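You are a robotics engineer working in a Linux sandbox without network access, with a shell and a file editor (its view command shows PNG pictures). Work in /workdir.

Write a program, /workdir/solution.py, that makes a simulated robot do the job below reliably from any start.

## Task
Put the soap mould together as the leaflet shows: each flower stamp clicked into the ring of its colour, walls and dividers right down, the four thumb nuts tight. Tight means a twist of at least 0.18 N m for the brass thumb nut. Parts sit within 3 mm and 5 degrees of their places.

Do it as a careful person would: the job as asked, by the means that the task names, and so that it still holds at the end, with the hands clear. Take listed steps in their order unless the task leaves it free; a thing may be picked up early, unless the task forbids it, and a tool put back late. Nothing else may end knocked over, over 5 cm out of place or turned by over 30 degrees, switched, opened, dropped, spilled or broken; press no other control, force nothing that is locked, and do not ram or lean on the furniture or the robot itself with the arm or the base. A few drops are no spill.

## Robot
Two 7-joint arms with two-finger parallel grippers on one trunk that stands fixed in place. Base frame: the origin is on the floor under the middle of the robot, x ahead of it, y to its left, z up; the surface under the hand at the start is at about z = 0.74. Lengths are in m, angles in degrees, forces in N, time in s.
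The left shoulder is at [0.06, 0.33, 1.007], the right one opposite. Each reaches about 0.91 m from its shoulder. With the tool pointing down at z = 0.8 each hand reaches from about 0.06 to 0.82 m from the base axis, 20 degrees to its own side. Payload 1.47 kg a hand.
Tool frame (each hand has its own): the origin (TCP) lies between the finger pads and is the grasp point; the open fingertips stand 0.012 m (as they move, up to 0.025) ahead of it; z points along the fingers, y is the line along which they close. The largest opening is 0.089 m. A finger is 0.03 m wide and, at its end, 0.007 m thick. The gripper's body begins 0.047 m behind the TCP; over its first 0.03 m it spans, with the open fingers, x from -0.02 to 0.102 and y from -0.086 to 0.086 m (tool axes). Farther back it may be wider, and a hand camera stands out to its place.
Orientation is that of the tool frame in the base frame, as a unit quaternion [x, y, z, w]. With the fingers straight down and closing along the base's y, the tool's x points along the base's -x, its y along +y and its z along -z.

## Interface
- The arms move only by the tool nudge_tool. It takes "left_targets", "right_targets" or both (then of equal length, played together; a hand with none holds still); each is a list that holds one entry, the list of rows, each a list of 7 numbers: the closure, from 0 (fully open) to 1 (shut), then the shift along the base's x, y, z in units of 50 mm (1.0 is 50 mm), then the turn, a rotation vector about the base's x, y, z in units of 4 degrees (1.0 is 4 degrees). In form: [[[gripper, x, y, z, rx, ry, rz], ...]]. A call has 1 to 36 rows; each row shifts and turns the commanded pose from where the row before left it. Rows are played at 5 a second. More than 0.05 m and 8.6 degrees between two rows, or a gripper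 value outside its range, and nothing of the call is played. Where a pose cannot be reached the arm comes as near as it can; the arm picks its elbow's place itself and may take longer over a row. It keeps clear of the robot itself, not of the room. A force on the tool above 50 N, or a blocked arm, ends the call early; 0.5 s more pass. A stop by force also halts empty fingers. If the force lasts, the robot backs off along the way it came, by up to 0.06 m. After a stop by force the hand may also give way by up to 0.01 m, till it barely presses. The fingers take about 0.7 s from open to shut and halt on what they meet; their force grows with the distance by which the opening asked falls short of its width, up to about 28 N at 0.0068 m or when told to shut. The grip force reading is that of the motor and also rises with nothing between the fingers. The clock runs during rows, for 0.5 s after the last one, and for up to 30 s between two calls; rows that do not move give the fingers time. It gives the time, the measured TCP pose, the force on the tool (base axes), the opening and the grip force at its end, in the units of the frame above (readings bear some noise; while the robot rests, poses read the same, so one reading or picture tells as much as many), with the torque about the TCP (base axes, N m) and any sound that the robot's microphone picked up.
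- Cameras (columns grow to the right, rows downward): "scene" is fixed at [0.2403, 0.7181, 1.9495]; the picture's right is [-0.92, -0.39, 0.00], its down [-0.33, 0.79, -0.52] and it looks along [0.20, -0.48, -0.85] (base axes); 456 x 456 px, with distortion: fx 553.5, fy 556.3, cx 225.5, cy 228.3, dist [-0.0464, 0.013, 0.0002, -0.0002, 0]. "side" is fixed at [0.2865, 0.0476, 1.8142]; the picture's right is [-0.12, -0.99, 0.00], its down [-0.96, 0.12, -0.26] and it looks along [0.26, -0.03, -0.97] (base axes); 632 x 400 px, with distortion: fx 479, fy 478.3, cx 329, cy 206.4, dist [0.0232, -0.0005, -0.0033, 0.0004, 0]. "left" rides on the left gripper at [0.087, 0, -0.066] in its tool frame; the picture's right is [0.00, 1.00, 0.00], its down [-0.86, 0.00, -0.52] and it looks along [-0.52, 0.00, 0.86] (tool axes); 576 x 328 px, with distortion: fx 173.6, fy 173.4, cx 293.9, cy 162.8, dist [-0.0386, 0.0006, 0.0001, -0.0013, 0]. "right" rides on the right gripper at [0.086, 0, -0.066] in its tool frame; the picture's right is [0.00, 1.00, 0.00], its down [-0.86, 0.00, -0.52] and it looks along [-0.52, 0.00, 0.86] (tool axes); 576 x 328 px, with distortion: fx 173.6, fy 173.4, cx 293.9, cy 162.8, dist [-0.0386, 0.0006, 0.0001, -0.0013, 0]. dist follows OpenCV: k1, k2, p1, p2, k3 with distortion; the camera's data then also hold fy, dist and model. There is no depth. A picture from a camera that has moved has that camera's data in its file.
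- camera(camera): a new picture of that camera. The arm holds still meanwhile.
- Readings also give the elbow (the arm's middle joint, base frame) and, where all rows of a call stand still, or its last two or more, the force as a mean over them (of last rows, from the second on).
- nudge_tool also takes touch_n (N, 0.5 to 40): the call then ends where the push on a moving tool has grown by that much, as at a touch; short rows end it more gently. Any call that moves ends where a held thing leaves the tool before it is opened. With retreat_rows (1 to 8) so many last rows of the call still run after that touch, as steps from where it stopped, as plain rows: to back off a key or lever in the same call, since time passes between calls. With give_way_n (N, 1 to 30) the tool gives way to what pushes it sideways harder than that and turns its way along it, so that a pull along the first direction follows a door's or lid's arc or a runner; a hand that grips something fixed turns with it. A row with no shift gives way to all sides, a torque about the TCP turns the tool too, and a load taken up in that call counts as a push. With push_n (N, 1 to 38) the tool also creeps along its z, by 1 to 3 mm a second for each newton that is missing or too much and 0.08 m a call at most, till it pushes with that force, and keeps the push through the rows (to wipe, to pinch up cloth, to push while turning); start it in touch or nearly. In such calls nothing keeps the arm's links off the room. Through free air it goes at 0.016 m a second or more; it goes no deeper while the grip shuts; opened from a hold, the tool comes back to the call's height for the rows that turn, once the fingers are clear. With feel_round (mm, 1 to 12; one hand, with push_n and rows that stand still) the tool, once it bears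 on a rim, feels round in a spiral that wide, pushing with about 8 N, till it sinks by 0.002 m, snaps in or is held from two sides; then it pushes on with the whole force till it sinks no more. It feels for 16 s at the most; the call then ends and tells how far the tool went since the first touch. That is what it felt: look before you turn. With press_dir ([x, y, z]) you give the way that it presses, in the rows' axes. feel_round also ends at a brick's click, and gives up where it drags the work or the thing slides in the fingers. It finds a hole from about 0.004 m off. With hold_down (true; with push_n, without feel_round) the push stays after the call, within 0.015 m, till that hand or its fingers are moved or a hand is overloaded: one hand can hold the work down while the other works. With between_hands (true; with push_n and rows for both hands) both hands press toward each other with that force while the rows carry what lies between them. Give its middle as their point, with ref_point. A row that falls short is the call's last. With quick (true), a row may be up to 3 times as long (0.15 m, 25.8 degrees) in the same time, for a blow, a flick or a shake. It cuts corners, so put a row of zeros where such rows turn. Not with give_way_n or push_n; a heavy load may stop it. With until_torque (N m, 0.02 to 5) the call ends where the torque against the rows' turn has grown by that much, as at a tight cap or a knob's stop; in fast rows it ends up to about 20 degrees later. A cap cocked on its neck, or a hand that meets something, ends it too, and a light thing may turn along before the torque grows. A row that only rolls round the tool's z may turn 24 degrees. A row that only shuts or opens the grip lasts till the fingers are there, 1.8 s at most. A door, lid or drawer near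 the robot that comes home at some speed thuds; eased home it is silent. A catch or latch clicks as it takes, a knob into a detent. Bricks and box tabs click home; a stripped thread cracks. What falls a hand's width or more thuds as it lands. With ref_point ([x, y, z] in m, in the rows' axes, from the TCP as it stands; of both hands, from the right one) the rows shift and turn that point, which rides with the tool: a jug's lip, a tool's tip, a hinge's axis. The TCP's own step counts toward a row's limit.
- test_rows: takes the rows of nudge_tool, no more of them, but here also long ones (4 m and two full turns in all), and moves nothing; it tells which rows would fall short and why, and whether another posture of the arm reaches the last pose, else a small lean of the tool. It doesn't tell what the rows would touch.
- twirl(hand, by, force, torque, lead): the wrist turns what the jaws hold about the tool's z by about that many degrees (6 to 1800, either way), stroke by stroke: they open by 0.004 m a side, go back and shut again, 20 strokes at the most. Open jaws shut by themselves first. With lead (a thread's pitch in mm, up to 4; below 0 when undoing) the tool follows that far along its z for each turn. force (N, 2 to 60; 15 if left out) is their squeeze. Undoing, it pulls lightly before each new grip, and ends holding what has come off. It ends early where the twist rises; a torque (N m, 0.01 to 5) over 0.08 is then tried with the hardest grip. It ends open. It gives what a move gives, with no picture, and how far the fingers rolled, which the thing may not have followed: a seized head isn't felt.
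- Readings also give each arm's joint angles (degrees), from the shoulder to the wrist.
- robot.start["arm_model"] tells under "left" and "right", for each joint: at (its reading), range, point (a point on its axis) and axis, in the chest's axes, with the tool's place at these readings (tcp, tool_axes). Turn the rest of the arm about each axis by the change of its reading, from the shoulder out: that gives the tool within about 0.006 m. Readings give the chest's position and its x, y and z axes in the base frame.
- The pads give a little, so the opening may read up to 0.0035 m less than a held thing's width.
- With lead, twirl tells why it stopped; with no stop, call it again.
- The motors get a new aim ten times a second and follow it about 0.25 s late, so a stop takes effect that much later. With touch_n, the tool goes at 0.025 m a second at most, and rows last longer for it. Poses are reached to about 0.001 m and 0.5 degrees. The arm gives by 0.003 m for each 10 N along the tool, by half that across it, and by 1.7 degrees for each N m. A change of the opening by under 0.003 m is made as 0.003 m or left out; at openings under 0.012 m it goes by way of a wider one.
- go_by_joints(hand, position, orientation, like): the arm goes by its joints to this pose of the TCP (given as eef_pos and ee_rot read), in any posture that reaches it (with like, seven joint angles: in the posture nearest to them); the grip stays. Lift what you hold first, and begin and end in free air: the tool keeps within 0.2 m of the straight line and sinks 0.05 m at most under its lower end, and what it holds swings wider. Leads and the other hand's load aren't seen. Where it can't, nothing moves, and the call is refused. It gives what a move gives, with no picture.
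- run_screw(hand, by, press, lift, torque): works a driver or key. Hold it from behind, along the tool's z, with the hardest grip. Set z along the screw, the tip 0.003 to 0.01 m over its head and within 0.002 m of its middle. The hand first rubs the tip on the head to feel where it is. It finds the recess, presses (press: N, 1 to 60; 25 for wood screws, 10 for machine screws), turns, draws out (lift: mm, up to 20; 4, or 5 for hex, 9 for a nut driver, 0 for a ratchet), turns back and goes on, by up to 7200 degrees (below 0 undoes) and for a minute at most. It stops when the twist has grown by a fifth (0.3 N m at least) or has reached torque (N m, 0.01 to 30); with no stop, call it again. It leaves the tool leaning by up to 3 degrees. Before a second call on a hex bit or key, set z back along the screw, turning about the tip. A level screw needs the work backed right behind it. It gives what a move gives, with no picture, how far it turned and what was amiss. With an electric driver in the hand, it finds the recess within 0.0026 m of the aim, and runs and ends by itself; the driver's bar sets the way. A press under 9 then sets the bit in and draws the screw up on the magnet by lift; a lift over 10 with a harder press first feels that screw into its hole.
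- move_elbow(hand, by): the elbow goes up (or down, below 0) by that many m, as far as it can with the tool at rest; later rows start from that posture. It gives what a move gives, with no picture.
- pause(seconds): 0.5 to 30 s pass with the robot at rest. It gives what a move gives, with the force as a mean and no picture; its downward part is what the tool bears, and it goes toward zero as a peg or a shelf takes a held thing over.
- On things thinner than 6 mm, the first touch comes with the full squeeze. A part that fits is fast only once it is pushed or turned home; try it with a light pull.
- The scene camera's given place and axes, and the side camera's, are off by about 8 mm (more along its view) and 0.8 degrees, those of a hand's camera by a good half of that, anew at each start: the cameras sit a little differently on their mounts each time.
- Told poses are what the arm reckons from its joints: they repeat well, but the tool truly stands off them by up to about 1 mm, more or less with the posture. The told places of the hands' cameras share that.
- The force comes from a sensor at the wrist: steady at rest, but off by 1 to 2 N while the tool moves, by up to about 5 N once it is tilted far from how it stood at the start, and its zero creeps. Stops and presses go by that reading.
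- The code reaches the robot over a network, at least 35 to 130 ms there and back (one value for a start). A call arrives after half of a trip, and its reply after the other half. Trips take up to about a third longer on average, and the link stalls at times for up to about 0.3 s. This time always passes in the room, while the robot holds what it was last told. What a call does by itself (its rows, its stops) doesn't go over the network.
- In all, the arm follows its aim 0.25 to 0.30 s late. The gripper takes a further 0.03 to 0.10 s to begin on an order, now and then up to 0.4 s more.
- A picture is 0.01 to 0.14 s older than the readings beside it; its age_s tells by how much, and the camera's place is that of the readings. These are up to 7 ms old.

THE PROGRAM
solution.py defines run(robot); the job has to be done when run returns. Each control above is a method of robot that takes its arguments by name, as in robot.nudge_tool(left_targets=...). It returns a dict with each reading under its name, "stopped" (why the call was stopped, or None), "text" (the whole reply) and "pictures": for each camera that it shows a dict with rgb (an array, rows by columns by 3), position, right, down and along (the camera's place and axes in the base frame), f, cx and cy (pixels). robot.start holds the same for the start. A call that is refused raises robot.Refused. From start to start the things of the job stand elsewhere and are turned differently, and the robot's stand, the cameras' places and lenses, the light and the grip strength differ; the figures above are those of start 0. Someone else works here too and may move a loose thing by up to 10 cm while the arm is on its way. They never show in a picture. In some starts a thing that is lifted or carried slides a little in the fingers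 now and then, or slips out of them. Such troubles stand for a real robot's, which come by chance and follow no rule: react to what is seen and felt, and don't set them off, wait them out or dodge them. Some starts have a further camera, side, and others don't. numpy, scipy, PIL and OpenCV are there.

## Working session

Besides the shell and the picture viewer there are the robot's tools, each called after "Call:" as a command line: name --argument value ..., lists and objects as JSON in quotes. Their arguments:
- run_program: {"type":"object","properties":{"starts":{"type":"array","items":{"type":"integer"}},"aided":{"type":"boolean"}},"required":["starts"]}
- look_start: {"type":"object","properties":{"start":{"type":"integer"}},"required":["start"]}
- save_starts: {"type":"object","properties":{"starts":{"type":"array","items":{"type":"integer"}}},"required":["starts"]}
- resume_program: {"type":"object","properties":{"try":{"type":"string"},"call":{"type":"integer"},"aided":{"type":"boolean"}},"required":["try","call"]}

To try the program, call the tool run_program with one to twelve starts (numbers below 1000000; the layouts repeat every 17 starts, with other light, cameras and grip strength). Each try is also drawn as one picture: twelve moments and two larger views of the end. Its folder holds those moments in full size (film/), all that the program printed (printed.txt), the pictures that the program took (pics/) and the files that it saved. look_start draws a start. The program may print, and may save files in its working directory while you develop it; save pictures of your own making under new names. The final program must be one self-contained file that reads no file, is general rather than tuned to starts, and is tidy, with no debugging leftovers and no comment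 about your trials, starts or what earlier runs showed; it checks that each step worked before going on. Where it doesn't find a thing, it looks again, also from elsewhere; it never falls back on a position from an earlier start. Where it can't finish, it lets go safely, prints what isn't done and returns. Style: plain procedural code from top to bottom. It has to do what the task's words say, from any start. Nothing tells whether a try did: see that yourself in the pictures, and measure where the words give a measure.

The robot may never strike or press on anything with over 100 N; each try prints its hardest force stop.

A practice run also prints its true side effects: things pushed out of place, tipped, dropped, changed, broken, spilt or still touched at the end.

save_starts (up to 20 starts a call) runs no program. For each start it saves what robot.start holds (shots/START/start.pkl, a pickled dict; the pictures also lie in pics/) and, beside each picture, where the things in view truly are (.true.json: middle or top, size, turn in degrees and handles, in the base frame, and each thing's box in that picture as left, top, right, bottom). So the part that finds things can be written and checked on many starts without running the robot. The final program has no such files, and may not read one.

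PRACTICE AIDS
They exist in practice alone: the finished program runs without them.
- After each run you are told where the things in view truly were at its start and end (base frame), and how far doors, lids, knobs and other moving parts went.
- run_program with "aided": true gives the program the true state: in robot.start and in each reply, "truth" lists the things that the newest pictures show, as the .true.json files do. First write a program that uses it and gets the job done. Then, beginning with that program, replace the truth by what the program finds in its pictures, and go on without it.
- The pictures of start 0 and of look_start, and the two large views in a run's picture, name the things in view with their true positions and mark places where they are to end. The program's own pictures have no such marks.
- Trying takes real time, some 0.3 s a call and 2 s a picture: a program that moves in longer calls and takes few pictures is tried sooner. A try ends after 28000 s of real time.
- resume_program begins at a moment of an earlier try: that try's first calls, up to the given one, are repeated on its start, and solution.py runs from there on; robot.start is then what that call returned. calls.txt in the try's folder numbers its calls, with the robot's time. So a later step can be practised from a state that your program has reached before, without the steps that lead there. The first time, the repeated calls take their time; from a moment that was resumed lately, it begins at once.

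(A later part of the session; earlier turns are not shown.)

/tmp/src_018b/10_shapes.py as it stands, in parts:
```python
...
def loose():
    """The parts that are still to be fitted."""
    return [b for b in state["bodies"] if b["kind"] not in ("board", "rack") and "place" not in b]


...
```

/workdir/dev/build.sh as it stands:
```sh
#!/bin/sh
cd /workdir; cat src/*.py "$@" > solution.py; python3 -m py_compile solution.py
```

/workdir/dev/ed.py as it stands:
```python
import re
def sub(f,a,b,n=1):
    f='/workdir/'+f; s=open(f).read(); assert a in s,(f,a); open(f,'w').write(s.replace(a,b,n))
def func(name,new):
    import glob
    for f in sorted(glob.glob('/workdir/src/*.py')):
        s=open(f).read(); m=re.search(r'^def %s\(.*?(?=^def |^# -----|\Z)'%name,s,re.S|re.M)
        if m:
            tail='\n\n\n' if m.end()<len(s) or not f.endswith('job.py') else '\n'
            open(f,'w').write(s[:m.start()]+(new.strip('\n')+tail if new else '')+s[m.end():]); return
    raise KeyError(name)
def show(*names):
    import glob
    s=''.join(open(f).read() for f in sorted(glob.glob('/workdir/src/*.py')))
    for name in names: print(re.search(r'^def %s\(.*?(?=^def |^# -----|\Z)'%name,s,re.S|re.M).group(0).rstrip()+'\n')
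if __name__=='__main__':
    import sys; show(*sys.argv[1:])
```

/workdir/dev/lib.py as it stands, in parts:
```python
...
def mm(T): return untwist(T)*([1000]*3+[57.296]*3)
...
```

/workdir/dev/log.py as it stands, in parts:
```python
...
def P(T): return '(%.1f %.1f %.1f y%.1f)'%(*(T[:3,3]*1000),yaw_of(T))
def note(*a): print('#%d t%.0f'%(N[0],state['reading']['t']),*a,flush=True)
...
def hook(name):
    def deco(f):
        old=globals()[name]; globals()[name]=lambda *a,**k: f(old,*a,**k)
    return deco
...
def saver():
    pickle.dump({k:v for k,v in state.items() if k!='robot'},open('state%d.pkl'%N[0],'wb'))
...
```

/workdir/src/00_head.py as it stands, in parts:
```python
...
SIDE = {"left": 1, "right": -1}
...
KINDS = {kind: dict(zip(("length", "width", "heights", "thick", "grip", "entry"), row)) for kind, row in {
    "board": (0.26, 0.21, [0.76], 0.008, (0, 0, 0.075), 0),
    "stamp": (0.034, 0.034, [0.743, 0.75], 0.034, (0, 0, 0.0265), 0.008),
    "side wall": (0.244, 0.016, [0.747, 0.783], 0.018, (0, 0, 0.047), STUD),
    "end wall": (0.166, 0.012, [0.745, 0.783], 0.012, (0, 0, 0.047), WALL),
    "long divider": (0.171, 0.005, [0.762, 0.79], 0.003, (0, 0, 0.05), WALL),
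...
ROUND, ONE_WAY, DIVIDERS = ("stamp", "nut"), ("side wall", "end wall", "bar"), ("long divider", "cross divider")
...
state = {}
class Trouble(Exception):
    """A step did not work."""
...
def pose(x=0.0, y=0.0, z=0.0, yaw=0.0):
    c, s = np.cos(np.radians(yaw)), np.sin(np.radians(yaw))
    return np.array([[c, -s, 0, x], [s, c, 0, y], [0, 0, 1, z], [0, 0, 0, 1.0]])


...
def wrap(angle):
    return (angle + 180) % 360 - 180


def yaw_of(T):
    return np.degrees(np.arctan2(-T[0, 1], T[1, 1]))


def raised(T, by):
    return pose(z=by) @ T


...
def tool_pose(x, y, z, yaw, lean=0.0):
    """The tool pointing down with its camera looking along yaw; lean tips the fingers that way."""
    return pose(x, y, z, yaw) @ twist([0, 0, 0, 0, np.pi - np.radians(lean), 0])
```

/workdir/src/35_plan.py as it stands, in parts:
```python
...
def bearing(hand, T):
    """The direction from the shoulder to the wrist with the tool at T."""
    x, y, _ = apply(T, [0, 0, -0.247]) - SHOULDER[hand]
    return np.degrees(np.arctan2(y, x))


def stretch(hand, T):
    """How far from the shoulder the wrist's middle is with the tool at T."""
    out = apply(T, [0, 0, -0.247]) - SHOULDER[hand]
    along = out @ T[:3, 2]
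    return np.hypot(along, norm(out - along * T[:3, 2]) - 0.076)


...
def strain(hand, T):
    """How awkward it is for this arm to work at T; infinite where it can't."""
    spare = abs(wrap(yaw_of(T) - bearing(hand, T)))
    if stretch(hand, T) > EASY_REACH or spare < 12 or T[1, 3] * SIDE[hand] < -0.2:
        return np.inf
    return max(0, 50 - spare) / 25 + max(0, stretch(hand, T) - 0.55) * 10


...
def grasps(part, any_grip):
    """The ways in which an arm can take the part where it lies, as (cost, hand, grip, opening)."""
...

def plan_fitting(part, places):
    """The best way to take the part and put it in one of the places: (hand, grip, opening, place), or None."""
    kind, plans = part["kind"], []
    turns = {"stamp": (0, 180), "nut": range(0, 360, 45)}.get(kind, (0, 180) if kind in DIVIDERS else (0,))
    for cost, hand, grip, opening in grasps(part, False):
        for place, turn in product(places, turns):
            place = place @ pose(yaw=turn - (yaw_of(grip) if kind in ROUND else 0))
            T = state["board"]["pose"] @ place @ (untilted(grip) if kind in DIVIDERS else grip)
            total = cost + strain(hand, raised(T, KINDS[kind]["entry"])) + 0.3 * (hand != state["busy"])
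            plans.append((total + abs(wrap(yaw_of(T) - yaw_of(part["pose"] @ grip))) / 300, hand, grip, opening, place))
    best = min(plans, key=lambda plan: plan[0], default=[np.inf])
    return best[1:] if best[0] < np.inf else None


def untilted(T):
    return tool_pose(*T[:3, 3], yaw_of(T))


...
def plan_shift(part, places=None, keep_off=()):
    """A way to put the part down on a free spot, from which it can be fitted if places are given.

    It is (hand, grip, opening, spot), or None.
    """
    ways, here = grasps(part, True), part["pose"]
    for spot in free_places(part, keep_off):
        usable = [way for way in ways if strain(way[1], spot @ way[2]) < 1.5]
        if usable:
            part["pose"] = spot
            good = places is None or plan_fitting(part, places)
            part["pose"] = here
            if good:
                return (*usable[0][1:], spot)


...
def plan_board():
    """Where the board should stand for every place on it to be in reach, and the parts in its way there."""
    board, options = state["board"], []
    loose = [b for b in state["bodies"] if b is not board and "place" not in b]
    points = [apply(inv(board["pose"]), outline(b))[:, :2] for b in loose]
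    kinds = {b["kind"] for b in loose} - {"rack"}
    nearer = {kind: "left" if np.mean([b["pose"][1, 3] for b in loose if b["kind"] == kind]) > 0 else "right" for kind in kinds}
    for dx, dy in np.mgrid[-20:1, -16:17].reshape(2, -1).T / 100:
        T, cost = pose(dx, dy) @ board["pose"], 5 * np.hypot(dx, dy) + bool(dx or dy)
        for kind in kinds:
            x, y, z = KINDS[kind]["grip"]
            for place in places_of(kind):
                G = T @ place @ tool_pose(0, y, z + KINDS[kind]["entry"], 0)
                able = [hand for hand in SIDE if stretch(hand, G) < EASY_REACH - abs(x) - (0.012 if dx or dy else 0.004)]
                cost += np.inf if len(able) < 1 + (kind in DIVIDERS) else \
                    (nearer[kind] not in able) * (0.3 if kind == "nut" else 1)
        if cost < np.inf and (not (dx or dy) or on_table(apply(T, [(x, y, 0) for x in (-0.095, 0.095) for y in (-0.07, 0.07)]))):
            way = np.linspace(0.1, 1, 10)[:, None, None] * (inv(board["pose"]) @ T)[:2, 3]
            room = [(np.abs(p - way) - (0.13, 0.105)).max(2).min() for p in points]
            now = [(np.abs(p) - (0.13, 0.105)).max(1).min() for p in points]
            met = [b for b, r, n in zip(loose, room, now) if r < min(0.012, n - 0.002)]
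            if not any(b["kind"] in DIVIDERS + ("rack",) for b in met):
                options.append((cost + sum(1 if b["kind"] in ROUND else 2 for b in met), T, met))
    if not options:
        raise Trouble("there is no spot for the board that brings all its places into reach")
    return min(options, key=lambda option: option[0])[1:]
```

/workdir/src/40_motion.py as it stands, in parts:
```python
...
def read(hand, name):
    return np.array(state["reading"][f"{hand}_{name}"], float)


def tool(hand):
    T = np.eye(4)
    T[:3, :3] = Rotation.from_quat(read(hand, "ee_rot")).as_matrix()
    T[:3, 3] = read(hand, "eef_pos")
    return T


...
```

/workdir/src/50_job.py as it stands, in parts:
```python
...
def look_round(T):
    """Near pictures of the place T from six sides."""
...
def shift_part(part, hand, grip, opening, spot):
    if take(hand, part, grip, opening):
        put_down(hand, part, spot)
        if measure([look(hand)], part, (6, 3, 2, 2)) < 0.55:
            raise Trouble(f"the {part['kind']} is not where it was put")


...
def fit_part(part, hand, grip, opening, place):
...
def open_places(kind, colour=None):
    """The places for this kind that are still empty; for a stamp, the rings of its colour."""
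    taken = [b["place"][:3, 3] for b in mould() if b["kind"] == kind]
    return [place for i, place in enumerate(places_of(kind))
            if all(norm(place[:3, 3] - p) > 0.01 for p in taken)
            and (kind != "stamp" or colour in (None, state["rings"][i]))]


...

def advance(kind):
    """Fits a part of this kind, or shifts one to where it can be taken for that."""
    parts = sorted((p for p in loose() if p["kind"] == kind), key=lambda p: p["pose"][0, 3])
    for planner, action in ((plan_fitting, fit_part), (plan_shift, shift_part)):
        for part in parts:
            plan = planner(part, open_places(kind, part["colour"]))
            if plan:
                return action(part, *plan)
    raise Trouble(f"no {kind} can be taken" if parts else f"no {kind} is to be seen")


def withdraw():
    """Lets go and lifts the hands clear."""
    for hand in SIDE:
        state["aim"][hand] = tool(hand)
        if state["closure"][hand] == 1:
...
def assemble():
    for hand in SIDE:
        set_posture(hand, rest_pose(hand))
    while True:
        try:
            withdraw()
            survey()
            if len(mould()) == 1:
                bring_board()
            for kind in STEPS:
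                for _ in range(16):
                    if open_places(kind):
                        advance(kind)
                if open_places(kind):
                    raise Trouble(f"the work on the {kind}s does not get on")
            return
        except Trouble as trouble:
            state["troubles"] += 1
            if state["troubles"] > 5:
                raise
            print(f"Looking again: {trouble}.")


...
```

View /workdir/runs/019_start34/film.png

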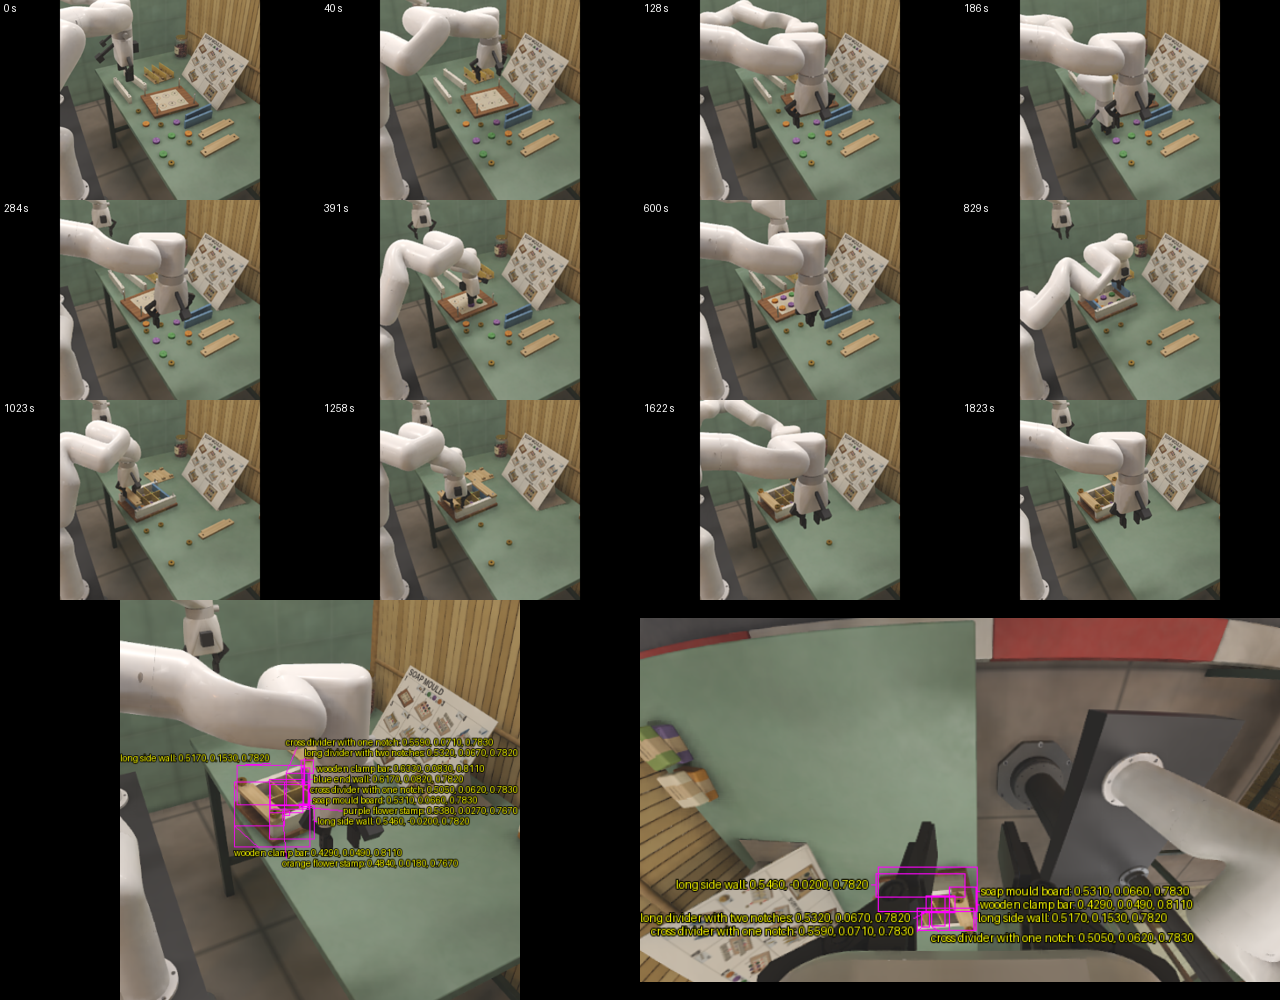

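```bash
cd /workdir/dev && cat > /tmp/d.py <<'EOF'
import sys; sys.argv=['x','3']
exec(open('t_sim.py').read())
print([ (b['kind'],mm(b['pose'])[[0,1,5]]) for b in state['bodies'] if b['kind'] in('side wall','board')])
p=[b for b in loose() if b['kind']=='side wall'][0]
print([(round(c,2),h,round(yaw_of(p['pose']@g)),g[:3,3],o) for c,h,g,o in grasps(p,False)])
pl=open_places('side wall')[0]
for yaw in (0,180):
    T=raised(state['board']['pose']@pl@tool_pose(0,0,.047,yaw),.066)
    print([(h,yaw_of(T),round(bearing(h,T)),round(stretch(h,T),3),strain(h,T)) for h in SIDE],T[:3,3])
EOF
OMP_NUM_THREADS=1 PYTHONPATH=. python3 /tmp/d.py
```

```text
Traceback (most recent call last):
  File "/tmp/d.py", line 2, in <module>
    exec(open('t_sim.py').read())
    ~~~~^^^^^^^^^^^^^^^^^^^^^^^^^
  File "<string>", line 1, in <module>
  File "/workdir/dev/lib.py", line 3, in <module>
    exec(compile(src,'all_src','exec'))
    ~~~~^^^^^^^^^^^^^^^^^^^^^^^^^^^^^^^
  File "all_src", line 8, in <module>
    def mm(T): return untwist(T)*([1000]*3+[57.296]*3)
    ^^^^^^^^^^
ModuleNotFoundError: No module named 'cv2'
```

```bash
cd /workdir/dev && echo $PYTHONPATH && OMP_NUM_THREADS=1 python3 - < /tmp/d.py
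```

```text
3 [stamp r 0.49,-0.15>0.46,-0.26 tilt0] [nut l 0.52,-0.02>0.62,0.16 tilt0] [nut r 0.48,-0.09>0.52,-0.28 tilt0] [BOARD>0.59,-0.03 2 -10,0] ssR ssR ssR ssR ssR ssR swL TROUBLE no side wall can be taken t12
[('board', array([592.35, -34.66,  80.68])), ('side wall', array([506.01, -20.49, -99.32])), ('side wall', array([ 583.63,  264.13, -104.15]))]
[(0.0, 'left', -104, array([0.  , 0.  , 0.05]), 0.041999999999999996), (0.0, 'left', 76, array([0.  , 0.  , 0.05]), 0.041999999999999996), (1.0, 'left', -104, array([0.  , 0.  , 0.05]), 0.03), (1.0, 'left', 76, array([0.  , 0.  , 0.05]), 0.03), (2.0, 'left', -104, array([-0.02,  0.  ,  0.05]), 0.041999999999999996), (2.0, 'left', -104, array([0.02, 0.  , 0.05]), 0.041999999999999996), (2.0, 'left', 76, array([ 0.02, -0.  ,  0.05]), 0.041999999999999996), (2.0, 'left', 76, array([-0.02,  0.  ,  0.05]), 0.041999999999999996), (3.0, 'left', -104, array([-0.02,  0.  ,  0.05]), 0.03), (3.0, 'left', -104, array([0.02, 0.  , 0.05]), 0.03), (3.0, 'left', 76, array([ 0.02, -0.  ,  0.05]), 0.03), (3.0, 'left', 76, array([-0.02,  0.  ,  0.05]), 0.03)]
[('left', np.float64(80.6807647771447), -31, np.float64(0.659), inf), ('right', np.float64(80.6807647771447), 24, np.float64(0.614), np.float64(0.6416951060896581))] [ 0.68 -0.05  0.87]
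[('left', np.float64(-99.3192352228553), -31, np.float64(0.659), inf), ('right', np.float64(-99.3192352228553), 24, np.float64(0.614), np.float64(0.6416951060896581))] [ 0.68 -0.05  0.87]
```

```bash
cd /workdir/dev && python3 - <<'EOF'
from ed import *
sub('src/35_plan.py','''(nearer[kind] not in able) * (0.3 if kind == "nut" else 1)''','''(nearer[kind] not in able) * {"nut": 0.3, "stamp": 1}.get(kind, 5)''')
func('plan_fitting','''
def plan_fitting(part, place, ways):
    """The best of these ways to take the part and put it in that place: (cost, hand, grip, opening, place)."""
    kind, plans = part["kind"], [(np.inf,)]
    turns = {"stamp": (0, 180), "nut": range(0, 360, 45)}.get(kind, (0, 180) if kind in DIVIDERS else (0,))
    for (cost, hand, grip, opening), turn in product(ways, turns):
        turned = place @ pose(yaw=turn - (yaw_of(grip) if kind in ROUND else 0))
        start, T = part["pose"] @ grip, state["board"]["pose"] @ turned @ (untilted(grip) if kind in DIVIDERS else grip)
        cost += strain(hand, raised(T, KINDS[kind]["entry"])) + 0.3 * (hand != state["busy"])
        cost += abs(wrap(yaw_of(T) - yaw_of(start))) / 300 + 10 * norm((T - start)[:2, 3]) ** 2
        plans.append((cost, hand, grip, opening, turned))
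    return min(plans, key=lambda plan: plan[0])


def plan_step(parts):
    """Shares the open places out among the parts; gives the best part that can be fitted now, with its plan."""
    places, plans = open_places(parts[0]["kind"]), {}
    for i, part in enumerate(parts):
        ways, own = grasps(part, False), open_places(part["kind"], part["colour"])
        for j, place in enumerate(places):
            plans[i, j] = plan_fitting(part, place, ways if any(np.allclose(place, p) for p in own) else [])
    costs = np.reshape([min(plan[0], 100) for plan in plans.values()], (len(parts), -1))
    i, j = min(zip(*linear_sum_assignment(costs)), key=lambda pair: costs[pair])
    return (parts[i], *plans[i, j][1:]) if costs[i, j] < 100 else None
''')
sub('src/35_plan.py','good = places is None or plan_fitting(part, places)','''after = grasps(part, False) if places else []
            good = not places or any(plan_fitting(part, place, after)[0] < np.inf for place in places)''')
func('advance','''
def advance(kind):
    """Fits a part of this kind, or shifts one to where it can be taken for that."""
    parts = sorted((p for p in loose() if p["kind"] == kind), key=lambda p: p["pose"][0, 3])
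    if not parts:
        raise Trouble(f"no {kind} is to be seen")
    plan = plan_step(parts)
    if plan:
        return fit_part(*plan)
    for part in parts:
        plan = plan_shift(part, open_places(kind, part["colour"]))
        if plan:
            return shift_part(part, *plan)
    raise Trouble(f"no {kind} can be taken")
''')
sub('src/50_job.py','''        except Trouble as trouble:
            state["troubles"] += 1
''','''        except Trouble as trouble:
            state["troubles"] += 1
            gather(trouble)
''')
open('gather.py','w').write('''

def gather(trouble):
    part=state.get('part'); h=state['busy']
    if part is None or 'place' in part: return
    T=tool(h)@part['held'] if 'held' in part else part['pose']
    note('GATHER',part['kind'],P(T),trouble); state['last']=T; saver()
    try:
        withdraw(); look_round(T); note('gathered')
    except Trouble: pass
    state['part']=None
@hook('take')
def _(old,h,part,*a):
    state['part']=part; part.pop('held',None); return old(h,part,*a)
@hook('put_down')
def _(old,h,part,*a):
    old(h,part,*a); part.pop('held',None)
''')
EOF
OMP_NUM_THREADS=1 python3 t_sim.py | cut -c1-330
```

```text
0 [side wall l 0.44,0.24>0.46,0.32 tilt0] [nut l 0.46,0.02>0.44,-0.14 tilt0] [BOARD>0.53,0.06 2 -12,3] ssL ssR ssR ssR ssR ssR swL swL ewRn ewR ldL cdL cdL bbR bbR nnR nnR nnR nnL t8
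1 [stamp l 0.46,-0.11>0.38,-0.04 tilt0] [BOARD>0.57,0.05 2 -2,-2] ssL ssL ssL ssL ssR ssR swL swL ewR ewL ldL cdL cdL bbR bbR nnR nnR nnL nnR t7
2 [BOARD>0.57,0.02 2 -4,0] ssL ssL ssR ssR ssR ssR swL swL ewR ewR ldL cdL cdL bbR bbR nnR nnL nnR nnR t7
3 [side wall l 0.50,0.21>0.50,0.26 tilt0] [stamp r 0.49,-0.15>0.46,-0.26 tilt0] [nut l 0.52,-0.02>0.62,0.16 tilt0] [nut r 0.48,-0.09>0.52,-0.28 tilt0] [BOARD>0.53,-0.03 2 -16,0] ssR ssR ssR ssR ssR ssRn swL swL ewR ewR ldL cdL cdL/4 bbR bbR nnL nnR nnR nnR t9
4 [BOARD>0.52,0.10 2 -2,-2] ssL ssL ssL ssL ssL ssR swL swL ewR ewL ldL cdL cdL bbR bbR nnR nnL nnR nnR t7
5 [end wall l 0.72,0.01>0.60,-0.14 tilt10] [stamp l 0.47,0.01>0.48,-0.12 tilt0] [stamp l 0.52,0.07>0.54,-0.14 tilt0] [stamp r 0.59,-0.02>0.56,-0.20 tilt0] [nut l 0.50,0.24>0.50,0.34 tilt0] [nut l 0.45,0.09>0.56,0.36 tilt0] [BOARD>0.50,0.10 2 -19,-10] ssL ssL ssR ssR ssR ssR swL swL ewR ewR ldL cdL cdL bbR [bar r 0.86,-0.12>0.68,
6 [stamp l 0.50,-0.06>0.44,0.06 tilt0] [nut l 0.52,0.01>0.44,0.12 tilt0] [nut l 0.53,0.06>0.44,0.18 tilt0] [BOARD>0.59,0.02 2 -11,0] ssR ssR ssR ssR ssR ssR swL swL ewRn ewR ldL cdL cdL bbR(sp21) [bar r 0.81,-0.38>0.68,-0.32 tilt10] bbR nnR nnL nnR nnR t9
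7 [side wall l 0.56,0.31>0.56,0.34 tilt0] [stamp l 0.51,-0.03>0.46,-0.14 tilt0] [nut l 0.55,0.13>0.50,0.24 tilt0] [nut r 0.47,0.08>0.62,-0.20 tilt0] [BOARD>0.54,0.06 2 -17,1] ssR ssR ssR ssR ssR ssR swL swL ewR [end wall r 0.81,-0.20>0.68,-0.16 tilt20] ewR ldL cdL cdL bbR bbR nnL nnR nnR nnR t10
8 [stamp l 0.50,-0.05>0.54,-0.14 tilt0] [nut l 0.44,0.11>0.44,0.16 tilt0] [nut l 0.45,0.01>0.60,-0.12 tilt0] [BOARD>0.55,0.02 2 -13,-4] ssL ssR ssR ssR ssR ssR swL swL ewR [end wall r 0.79,-0.17>0.68,-0.18 tilt10] ewR ldL cdL cdL bbR [bar r 0.84,-0.36>0.68,-0.36 tilt20] bbR nnR nnL nnR nnR t9
9 [stamp r 0.44,-0.09>0.48,-0.26 tilt0] [stamp r 0.43,-0.17>0.42,-0.30 tilt0] [nut l 0.45,-0.00>0.44,0.12 tilt0] [BOARD>0.54,-0.06 2 -11,-6] ssR ssR ssR ssR ssR ssR swL swL ewR ewR ldL cdL cdL bbR bbR nnR nnL nnR nnR t8
10 [nut l 0.46,0.25>0.40,0.30 tilt0] [nut l 0.39,0.17>0.66,0.28 tilt0] [BOARD>0.48,0.10 2 -16,0] ssL ssL ssL ssR ssR ssR swL swL ewR ewR ldL cdL cdL bbR bbR nnL nnL nnR nnR t7
13 [BOARD>0.57,-0.02 2 -4,-3] ssR ssR ssR ssR ssR ssR swL swL ewR ewR ldL cdL cdL bbR bbR nnR nnR nnR nnL t5
14 [stamp r 0.50,-0.12>0.52,-0.30 tilt0] [nut l 0.49,-0.06>0.58,0.14 tilt0] [nut l 0.53,-0.01>0.64,0.14 tilt0] [BOARD>0.54,-0.07 2 -17,-3] ssR ssR ssR ssR ssR ssR swL swL ewR ewR ldL cdL cdL bbR bbR nnL nnL nnR nnR t7
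15 [BOARD>0.57,0.01 2 -3,-1] ssL ssR ssR ssR ssR ssR swL swL ewR ewRn ldL cdL cdL bbR bbR nnR nnR nnR nnL t6
16 [end wall l 0.72,-0.08>0.60,0.26 tilt30] [stamp r 0.49,-0.08>0.60,-0.32 tilt0] [stamp l 0.53,-0.02>0.46,0.22 tilt0] [nut l 0.52,0.07>0.50,0.28 tilt0] [BOARD>0.57,-0.03 2 -17,-14] ssL ssR ssR ssR ssR ssR swL swL ewL [end wall r 0.79,-0.15>0.68,-0.20 tilt10] ewR ldL cdL cdL [bar r 0.79,-0.38>0.68,-0.36 tilt10] bbR [bar r 0.87,-
```

```bash
cd /workdir/dev && python3 - <<'EOF'
from ed import *
sub('src/35_plan.py','''{"nut": 0.3, "stamp": 1}.get(kind, 5)''','''{"nut": 0.3, "stamp": 0.5, "side wall": 5}.get(kind, 1.5)''')
EOF
OMP_NUM_THREADS=1 python3 t_sim.py 3 5 16 | cut -c1-530; cd /workdir; dev/build.sh dev/log.py dev/gather.py
```

```text
3 [side wall l 0.50,0.21>0.50,0.26 tilt0] [stamp r 0.49,-0.15>0.46,-0.26 tilt0] [nut l 0.52,-0.02>0.62,0.16 tilt0] [nut r 0.48,-0.09>0.52,-0.28 tilt0] [BOARD>0.53,-0.03 2 -16,0] ssR ssR ssR ssR ssR ssRn swL swL ewR ewR ldL cdL cdL/4 bbR bbR nnL nnR nnR nnR t8
5 [end wall l 0.72,0.01>0.60,-0.14 tilt10] [stamp l 0.47,0.01>0.48,-0.12 tilt0] [stamp l 0.52,0.07>0.54,-0.14 tilt0] [stamp r 0.59,-0.02>0.56,-0.20 tilt0] [nut l 0.50,0.24>0.50,0.34 tilt0] [nut l 0.45,0.09>0.56,0.36 tilt0] [BOARD>0.50,0.10 2 -19,-10] ssL ssL ssR ssR ssR ssR swL swL ewR ewR ldL cdL cdL bbR [bar r 0.86,-0.12>0.68,-0.02 tilt30] bbL nnL nnL nnR nnR t9
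16 [stamp l 0.53,-0.02>0.56,-0.10 tilt0] [nut l 0.51,0.17>0.48,0.22 tilt0] [nut l 0.52,0.07>0.54,0.24 tilt0] [BOARD>0.56,0.06 2 -18,-5] ssL ssL ssR ssR ssR ssR swL swL ewR [end wall r 0.79,-0.15>0.68,-0.14 tilt10] ewR ldL cdL cdL [bar r 0.79,-0.38>0.68,-0.36 tilt10] bbR [bar r 0.87,-0.23>0.68,-0.22 tilt30] bbR nnL nnL nnR nnR t9
```

Call:
run_program --starts '[100,101,102,103,104,105,106,107,108,109,110,111]'

```text
start 100: the program ran to its end; ended at 1909 s after 828 calls; force stops 0; side effects: none; picture: runs/020_start100/film.png
truly, at the start (base frame, m): soap mould board middle [0.6, 0.02, 0.783], turned 78.0 degrees; long side wall middle [0.378, 0.29, 0.762], turned 100.0 degrees; blue end wall middle [0.63, -0.173, 0.762], turned 4.0 degrees; wooden clamp bar middle [0.691, -0.312, 0.746], turned -87.0 degrees; long side wall middle [0.461, 0.316, 0.762], turned -80.0 degrees; blue end wall middle [0.667, -0.227, 0.762], turned 14.0 degrees; wooden clamp bar middle [0.688, -0.466, 0.746], turned -93.0 degrees; long divider with two notches middle [0.523, 0.354, 0.77], turned -74.0 degrees; cross divider with one notch middle [0.579, 0.37, 0.77], turned -74.0 degrees; cross divider with one notch middle [0.635, 0.385, 0.77], turned -74.0 degrees; orange flower stamp middle [0.406, -0.119, 0.747], turned 135.0 degrees; orange flower stamp middle [0.545, -0.31, 0.747], turned -92.0 degrees; purple flower stamp middle [0.41, -0.206, 0.747], turned 53.0 degrees; purple flower stamp middle [0.474, -0.186, 0.747], turned -75.0 degrees; green flower stamp middle [0.45, -0.312, 0.747], turned -79.0 degrees; green flower stamp middle [0.537, -0.234, 0.747], turned 116.0 degrees
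truly, at the end (base frame, m): soap mould board middle [0.571, 0.022, 0.783], turned 79.0 degrees; long side wall middle [0.657, 0.004, 0.782], turned 79.0 degrees; blue end wall middle [0.589, 0.107, 0.782], turned 169.0 degrees; wooden clamp bar middle [0.591, 0.123, 0.811], turned 79.0 degrees; long side wall middle [0.485, 0.039, 0.782], turned -102.0 degrees; blue end wall middle [0.554, -0.063, 0.782], turned -11.0 degrees; wooden clamp bar middle [0.55, -0.08, 0.811], turned -102.0 degrees; long divider with two notches middle [0.572, 0.022, 0.782], turned -102.0 degrees; cross divider with one notch middle [0.566, -0.006, 0.783], turned -11.0 degrees; cross divider with one notch middle [0.577, 0.048, 0.783], turned -11.0 degrees; orange flower stamp middle [0.52, -0.024, 0.767], turned 138.0 degrees; orange flower stamp middle [0.599, -0.04, 0.767], turned -44.0 degrees; purple flower stamp middle [0.531, 0.03, 0.767], turned 57.0 degrees; purple flower stamp middle [0.61, 0.014, 0.767], turned -71.0 degrees; green flower stamp middle [0.542, 0.084, 0.767], turned -76.0 degrees; green flower stamp middle [0.621, 0.068, 0.767], turned 75.0 degrees
t was ['assemble', 'advance', 'fit_part', 'take']
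#738 t1429 GATHER nut (423.8 -436.2 740.0 y0.0) the nut is not where it was
#753 t1461 gathered
Looking again: the nut is not where it was.
#774 t1507    mould [ 0.1 -0.  -0.6 -0. ] 0.84
#774 t1507 survey cpu16 ['orange', 'purple', 'green'] board 570,21,78; side wall 656,4,78; side wall 484,38,-102; end wall 553,-64,-11; end wall 590,106,168; cross divider 576,48,169; long divider 571,20,78; stamp 598,-42,49; stamp 520,-25,4; stamp 609,13,3; stamp 531,28,3; stamp 542,83,3; stamp 620,66,-42; bar 548,-85,-12; bar 593,126,168; cross divider 565,-6,169; nut 633,-102,3; nut 507,144,3; rack 580,362,106; nut 446,-494,-0; nut 407,-57,0;
#774 t1507 == FIT nut yellow orange left (406.7 -56.9 739.9 y0.0) -> (677.5 109.6 816.9 y18.5) grip (0.0 0.0 29.0 y15.0) o50
#777 t1529    measure nut [-0.7  0.1 -0.   0. ] 1.00/41
#779 t1533    measure nut [ 0.   0.  -0.1 -0. ] 0.96/71
#782 t1540    mould [ 0.2 -0.   0.4 -0.1] 0.77 | nut [-0.2  0.4  0.1  0.   0.   0. ] 0.97/34
#795 t1554    bear 3 floor850.3 end (677.5 109.2 854.0 y33.4) side1.7 n9 860.3:0 859.2:0 857.6:0 856.3:0 855.3:0 854.0:0 854.0:2 854.0:4 854.0:-2
#796 t1615    ! twirl (677.0 109.7 851.2 y-17.1) o40.8 fingers rolled: 950.0 / strokes: 6
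#797 t1674    ! twirl (678.7 109.4 847.8 y-17.4) o40.8 fingers rolled: 900.0 / strokes: 6
#798 t1709    ! twirl (677.7 110.1 847.5 y67.2) o40.3 fingers rolled: 310.0 / strokes: 4 / stopped: the twist at the wrist rose to the torque asked for
#800 t1711    mould [0.2 0.4 0.3 0.2] 0.88 | nut [-0.6 -0.1 -0.1  0.  -0.   0. ] 0.98/41
#800 t1711 == FIT nut yellow orange right (446.5 -493.7 739.7 y-0.0) -> (462.8 -66.8 817.7 y3.6) grip (0.0 0.0 29.0 y120.0) o50
#804 t1724    measure nut [0.1 0.1 0.1 0. ] 0.93/41
#806 t1727    measure nut [ 0.2 -0.2  0.6  0. ] 0.91/81
#810 t1736    mould [ 0.2 -0.4 -0.7  0.1] 0.82 | nut [-0.5  0.4 -0.1 -0.  -0.   0. ] 1.00/33
#822 t1749    bear 3 floor850.1 end (463.7 -67.1 854.0 y123.4) side1.1 n8 859.6:0 858.5:0 857.2:0 855.9:0 854.6:0 854.0:1 854.0:3 854.0:1
#823 t1809    ! twirl (464.0 -66.0 852.0 y12.7) o40.3 fingers rolled: 1010.0 / strokes: 7
#824 t1869    ! twirl (463.8 -66.7 849.1 y12.2) o39.7 fingers rolled: 900.0 / strokes: 6
#825 t1902    ! twirl (463.2 -67.0 848.3 y164.4) o39.7 fingers rolled: 259.0 / strokes: 4 / stopped: the twist at the wrist rose to the torque asked for
#827 t1904    mould [-0.5 -0.   0.1  0.1] 0.89 | nut [-0.4 -0.2 -0.7 -0.  -0.  -0. ] 1.00/40
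The mould is assembled.

start 101: the program ran to its end; ended at 1769 s after 821 calls; force stops 0; side effects: none; picture: runs/020_start101/film.png
truly, at the start (base frame, m): soap mould board middle [0.735, 0.109, 0.783], turned 174.0 degrees; long side wall middle [0.465, 0.439, 0.762], turned -64.0 degrees; blue end wall middle [0.718, -0.076, 0.762], turned 17.0 degrees; wooden clamp bar middle [0.87, -0.231, 0.746], turned 102.0 degrees; long side wall middle [0.553, 0.403, 0.762], turned 94.0 degrees; blue end wall middle [0.786, -0.148, 0.762], turned 9.0 degrees; wooden clamp bar middle [0.796, -0.373, 0.746], turned -113.0 degrees; long divider with two notches middle [0.636, 0.461, 0.77], turned -106.0 degrees; cross divider with one notch middle [0.692, 0.446, 0.77], turned -106.0 degrees; cross divider with one notch middle [0.747, 0.43, 0.77], turned -106.0 degrees; orange flower stamp middle [0.49, -0.078, 0.747], turned -84.0 degrees; orange flower stamp middle [0.666, -0.271, 0.747], turned -126.0 degrees; purple flower stamp middle [0.595, -0.25, 0.747], turned -86.0 degrees; purple flower stamp middle [0.525, -0.017, 0.747], turned -5.0 degrees; green flower stamp middle [0.522, -0.236, 0.747], turned -149.0 degrees; green flower stamp middle [0.64, -0.179, 0.747], turned 129.0 degrees
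truly, at the end (base frame, m): soap mould board middle [0.556, 0.062, 0.783], turned 176.0 degrees; long side wall middle [0.55, -0.025, 0.782], turned -4.0 degrees; blue end wall middle [0.643, 0.055, 0.782], turned 86.0 degrees; wooden clamp bar middle [0.658, 0.054, 0.811], turned -4.0 degrees; long side wall middle [0.562, 0.15, 0.782], turned 176.0 degrees; blue end wall middle [0.47, 0.069, 0.782], turned -94.0 degrees; wooden clamp bar middle [0.453, 0.07, 0.811], turned 176.0 degrees; long divider with two notches middle [0.556, 0.062, 0.782], turned 176.0 degrees; cross divider with one notch middle [0.529, 0.064, 0.782], turned -94.0 degrees; cross divider with one notch middle [0.584, 0.06, 0.782], turned -94.0 degrees; orange flower stamp middle [0.614, 0.098, 0.767], turned -14.0 degrees; orange flower stamp middle [0.608, 0.018, 0.767], turned -130.0 degrees; purple flower stamp middle [0.553, 0.023, 0.767], turned -90.0 degrees; purple flower stamp middle [0.559, 0.102, 0.767], turned -9.0 degrees; green flower stamp middle [0.498, 0.027, 0.767], turned -154.0 degrees; green flower stamp middle [0.504, 0.106, 0.767], turned 125.0 degrees
 0.2 0. ] 0.91/79
#750 t1220    mould [-0.2 -0.3  0.1 -0.1] 0.84 | nut [ 0.1  0.7  0.3 -0.   0.  -0. ] 0.97/37
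#762 t1232    bear 3 floor849.9 end (670.5 141.2 853.8 y-94.5) side1.6 n8 858.7:0 858.4:0 856.0:-0 855.8:0 854.3:0 853.8:2 853.8:4 853.8:1
#763 t1296    ! twirl (671.2 141.7 850.2 y-14.5) o40.3 fingers rolled: 1180.0 / strokes: 7
#764 t1358    ! twirl (670.7 142.4 847.7 y-14.4) o39.6 fingers rolled: 900.0 / strokes: 6
#765 t1380    ! twirl (670.5 142.9 846.8 y74.7) o39.6 fingers rolled: 84.0 / strokes: 3 / stopped: the twist at the wrist rose to the torque asked for
#767 t1382    mould [ 0.2 -0.2 -0.5  0.2] 0.82 | nut [-0.  -0.3 -0.1 -0.   0.   0. ] 0.90/41
#767 t1382 == FIT nut yellow orange right (540.1 -325.5 739.5 y-0.0) -> (441.8 -16.6 816.7 y-4.1) grip (0.0 0.0 29.0 y180.0) o50
#771 t1396    measure nut [-0.1 -0.3  0.1  0. ] 1.00/41
#773 t1399    measure nut [ 0.4  0.   0.7 -0. ] 0.97/88
#776 t1406    mould [-0.1  0.   0.4  0.1] 0.83 | nut [ 1.1 -0.3  0.4  0.   0.1 -0. ] 0.96/24
#788 t1417    bear 3 floor849.6 end (440.8 -16.7 853.4 y176.2) side1.9 n8 859.6:0 858.0:0 856.9:-0 855.7:0 854.3:0 853.4:1 853.3:3 853.4:1
#789 t1479    ! twirl (440.9 -17.6 849.9 y75.9) o40.3 fingers rolled: 1000.0 / strokes: 7
#790 t1540    ! twirl (441.6 -15.7 847.6 y84.9) o39.6 fingers rolled: 890.0 / strokes: 6
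#791 t1574    ! twirl (441.1 -16.5 845.7 y-147.6) o39.6 fingers rolled: 283.0 / strokes: 4 / stopped: the twist at the wrist rose to the torque asked for
#793 t1576    mould [ 0.2 -0.1  0.5 -0. ] 0.79 | nut [-1.1 -0.2 -0.6 -0.  -0.  -0. ] 1.00/41
#793 t1576 == FIT nut yellow orange right (624.5 -388.1 739.5 y-0.0) -> (657.2 -31.8 817.6 y-4.1) grip (0.0 0.0 29.0 y90.0) o50
#796 t1584    measure nut [0.1 0.1 0.1 0. ] 0.88/42
#798 t1586    measure nut [-0.2 -0.2  0.4  0. ] 0.89/85
#801 t1594    mould [-0.   0.2 -0.4 -0. ] 0.84 | nut [-0.1  1.8  0.2 -0.1 -0.  -0. ] 1.00/35
#815 t1607    bear 3 floor850.0 end (656.5 -34.6 853.1 y86.2) side4.1 n10 857.9:0 857.7:-0 856.4:0 854.8:-0 853.1:-1 853.1:2 853.1:3 853.1:5 853.1:1
#816 t1667    ! twirl (657.0 -33.2 850.4 y76.1) o39.6 fingers rolled: 910.0 / strokes: 6
#817 t1727    ! twirl (656.6 -32.8 847.5 y75.6) o39.6 fingers rolled: 900.0 / strokes: 6
#818 t1762    ! twirl (656.3 -33.3 846.6 y135.6) o39.6 fingers rolled: 308.0 / strokes: 4 / stopped: the twist at the wrist rose to the torque asked for
#820 t1764    mould [-0.  -0.   0.1 -0. ] 0.82 | nut [-0.2 -1.3  0.6 -0.  -0.  -0. ] 0.88/41
The mould is assembled.

start 102: the program ran to its end; ended at 1964 s after 984 calls; force stops 0; side effects: none; picture: runs/020_start102/film.png
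truly, at the start (base frame, m): soap mould board middle [0.649, 0.034, 0.783], turned -1.0 degrees; long side wall middle [0.445, 0.236, 0.762], turned -87.0 degrees; blue end wall middle [0.702, -0.185, 0.762], turned 5.0 degrees; wooden clamp bar middle [0.755, -0.262, 0.746], turned -82.0 degrees; long side wall middle [0.553, 0.318, 0.762], turned -78.0 degrees; blue end wall middle [0.73, -0.14, 0.762], turned 9.0 degrees; wooden clamp bar middle [0.705, -0.359, 0.746], turned -83.0 degrees; long divider with two notches middle [0.662, 0.31, 0.77], turned -81.0 degrees; cross divider with one notch middle [0.72, 0.319, 0.77], turned -81.0 degrees; cross divider with one notch middle [0.777, 0.328, 0.77], turned -81.0 degrees; orange flower stamp middle [0.461, -0.087, 0.747], turned 115.0 degrees; orange flower stamp middle [0.615, -0.238, 0.747], turned -93.0 degrees; purple flower stamp middle [0.458, -0.215, 0.747], turned -57.0 degrees; purple flower stamp middle [0.604, -0.141, 0.747], turned -11.0 degrees; green flower stamp middle [0.451, -0.303, 0.747], turned -80.0 degrees; green flower stamp middle [0.537, -0.216, 0.747], turned -100.0 degrees
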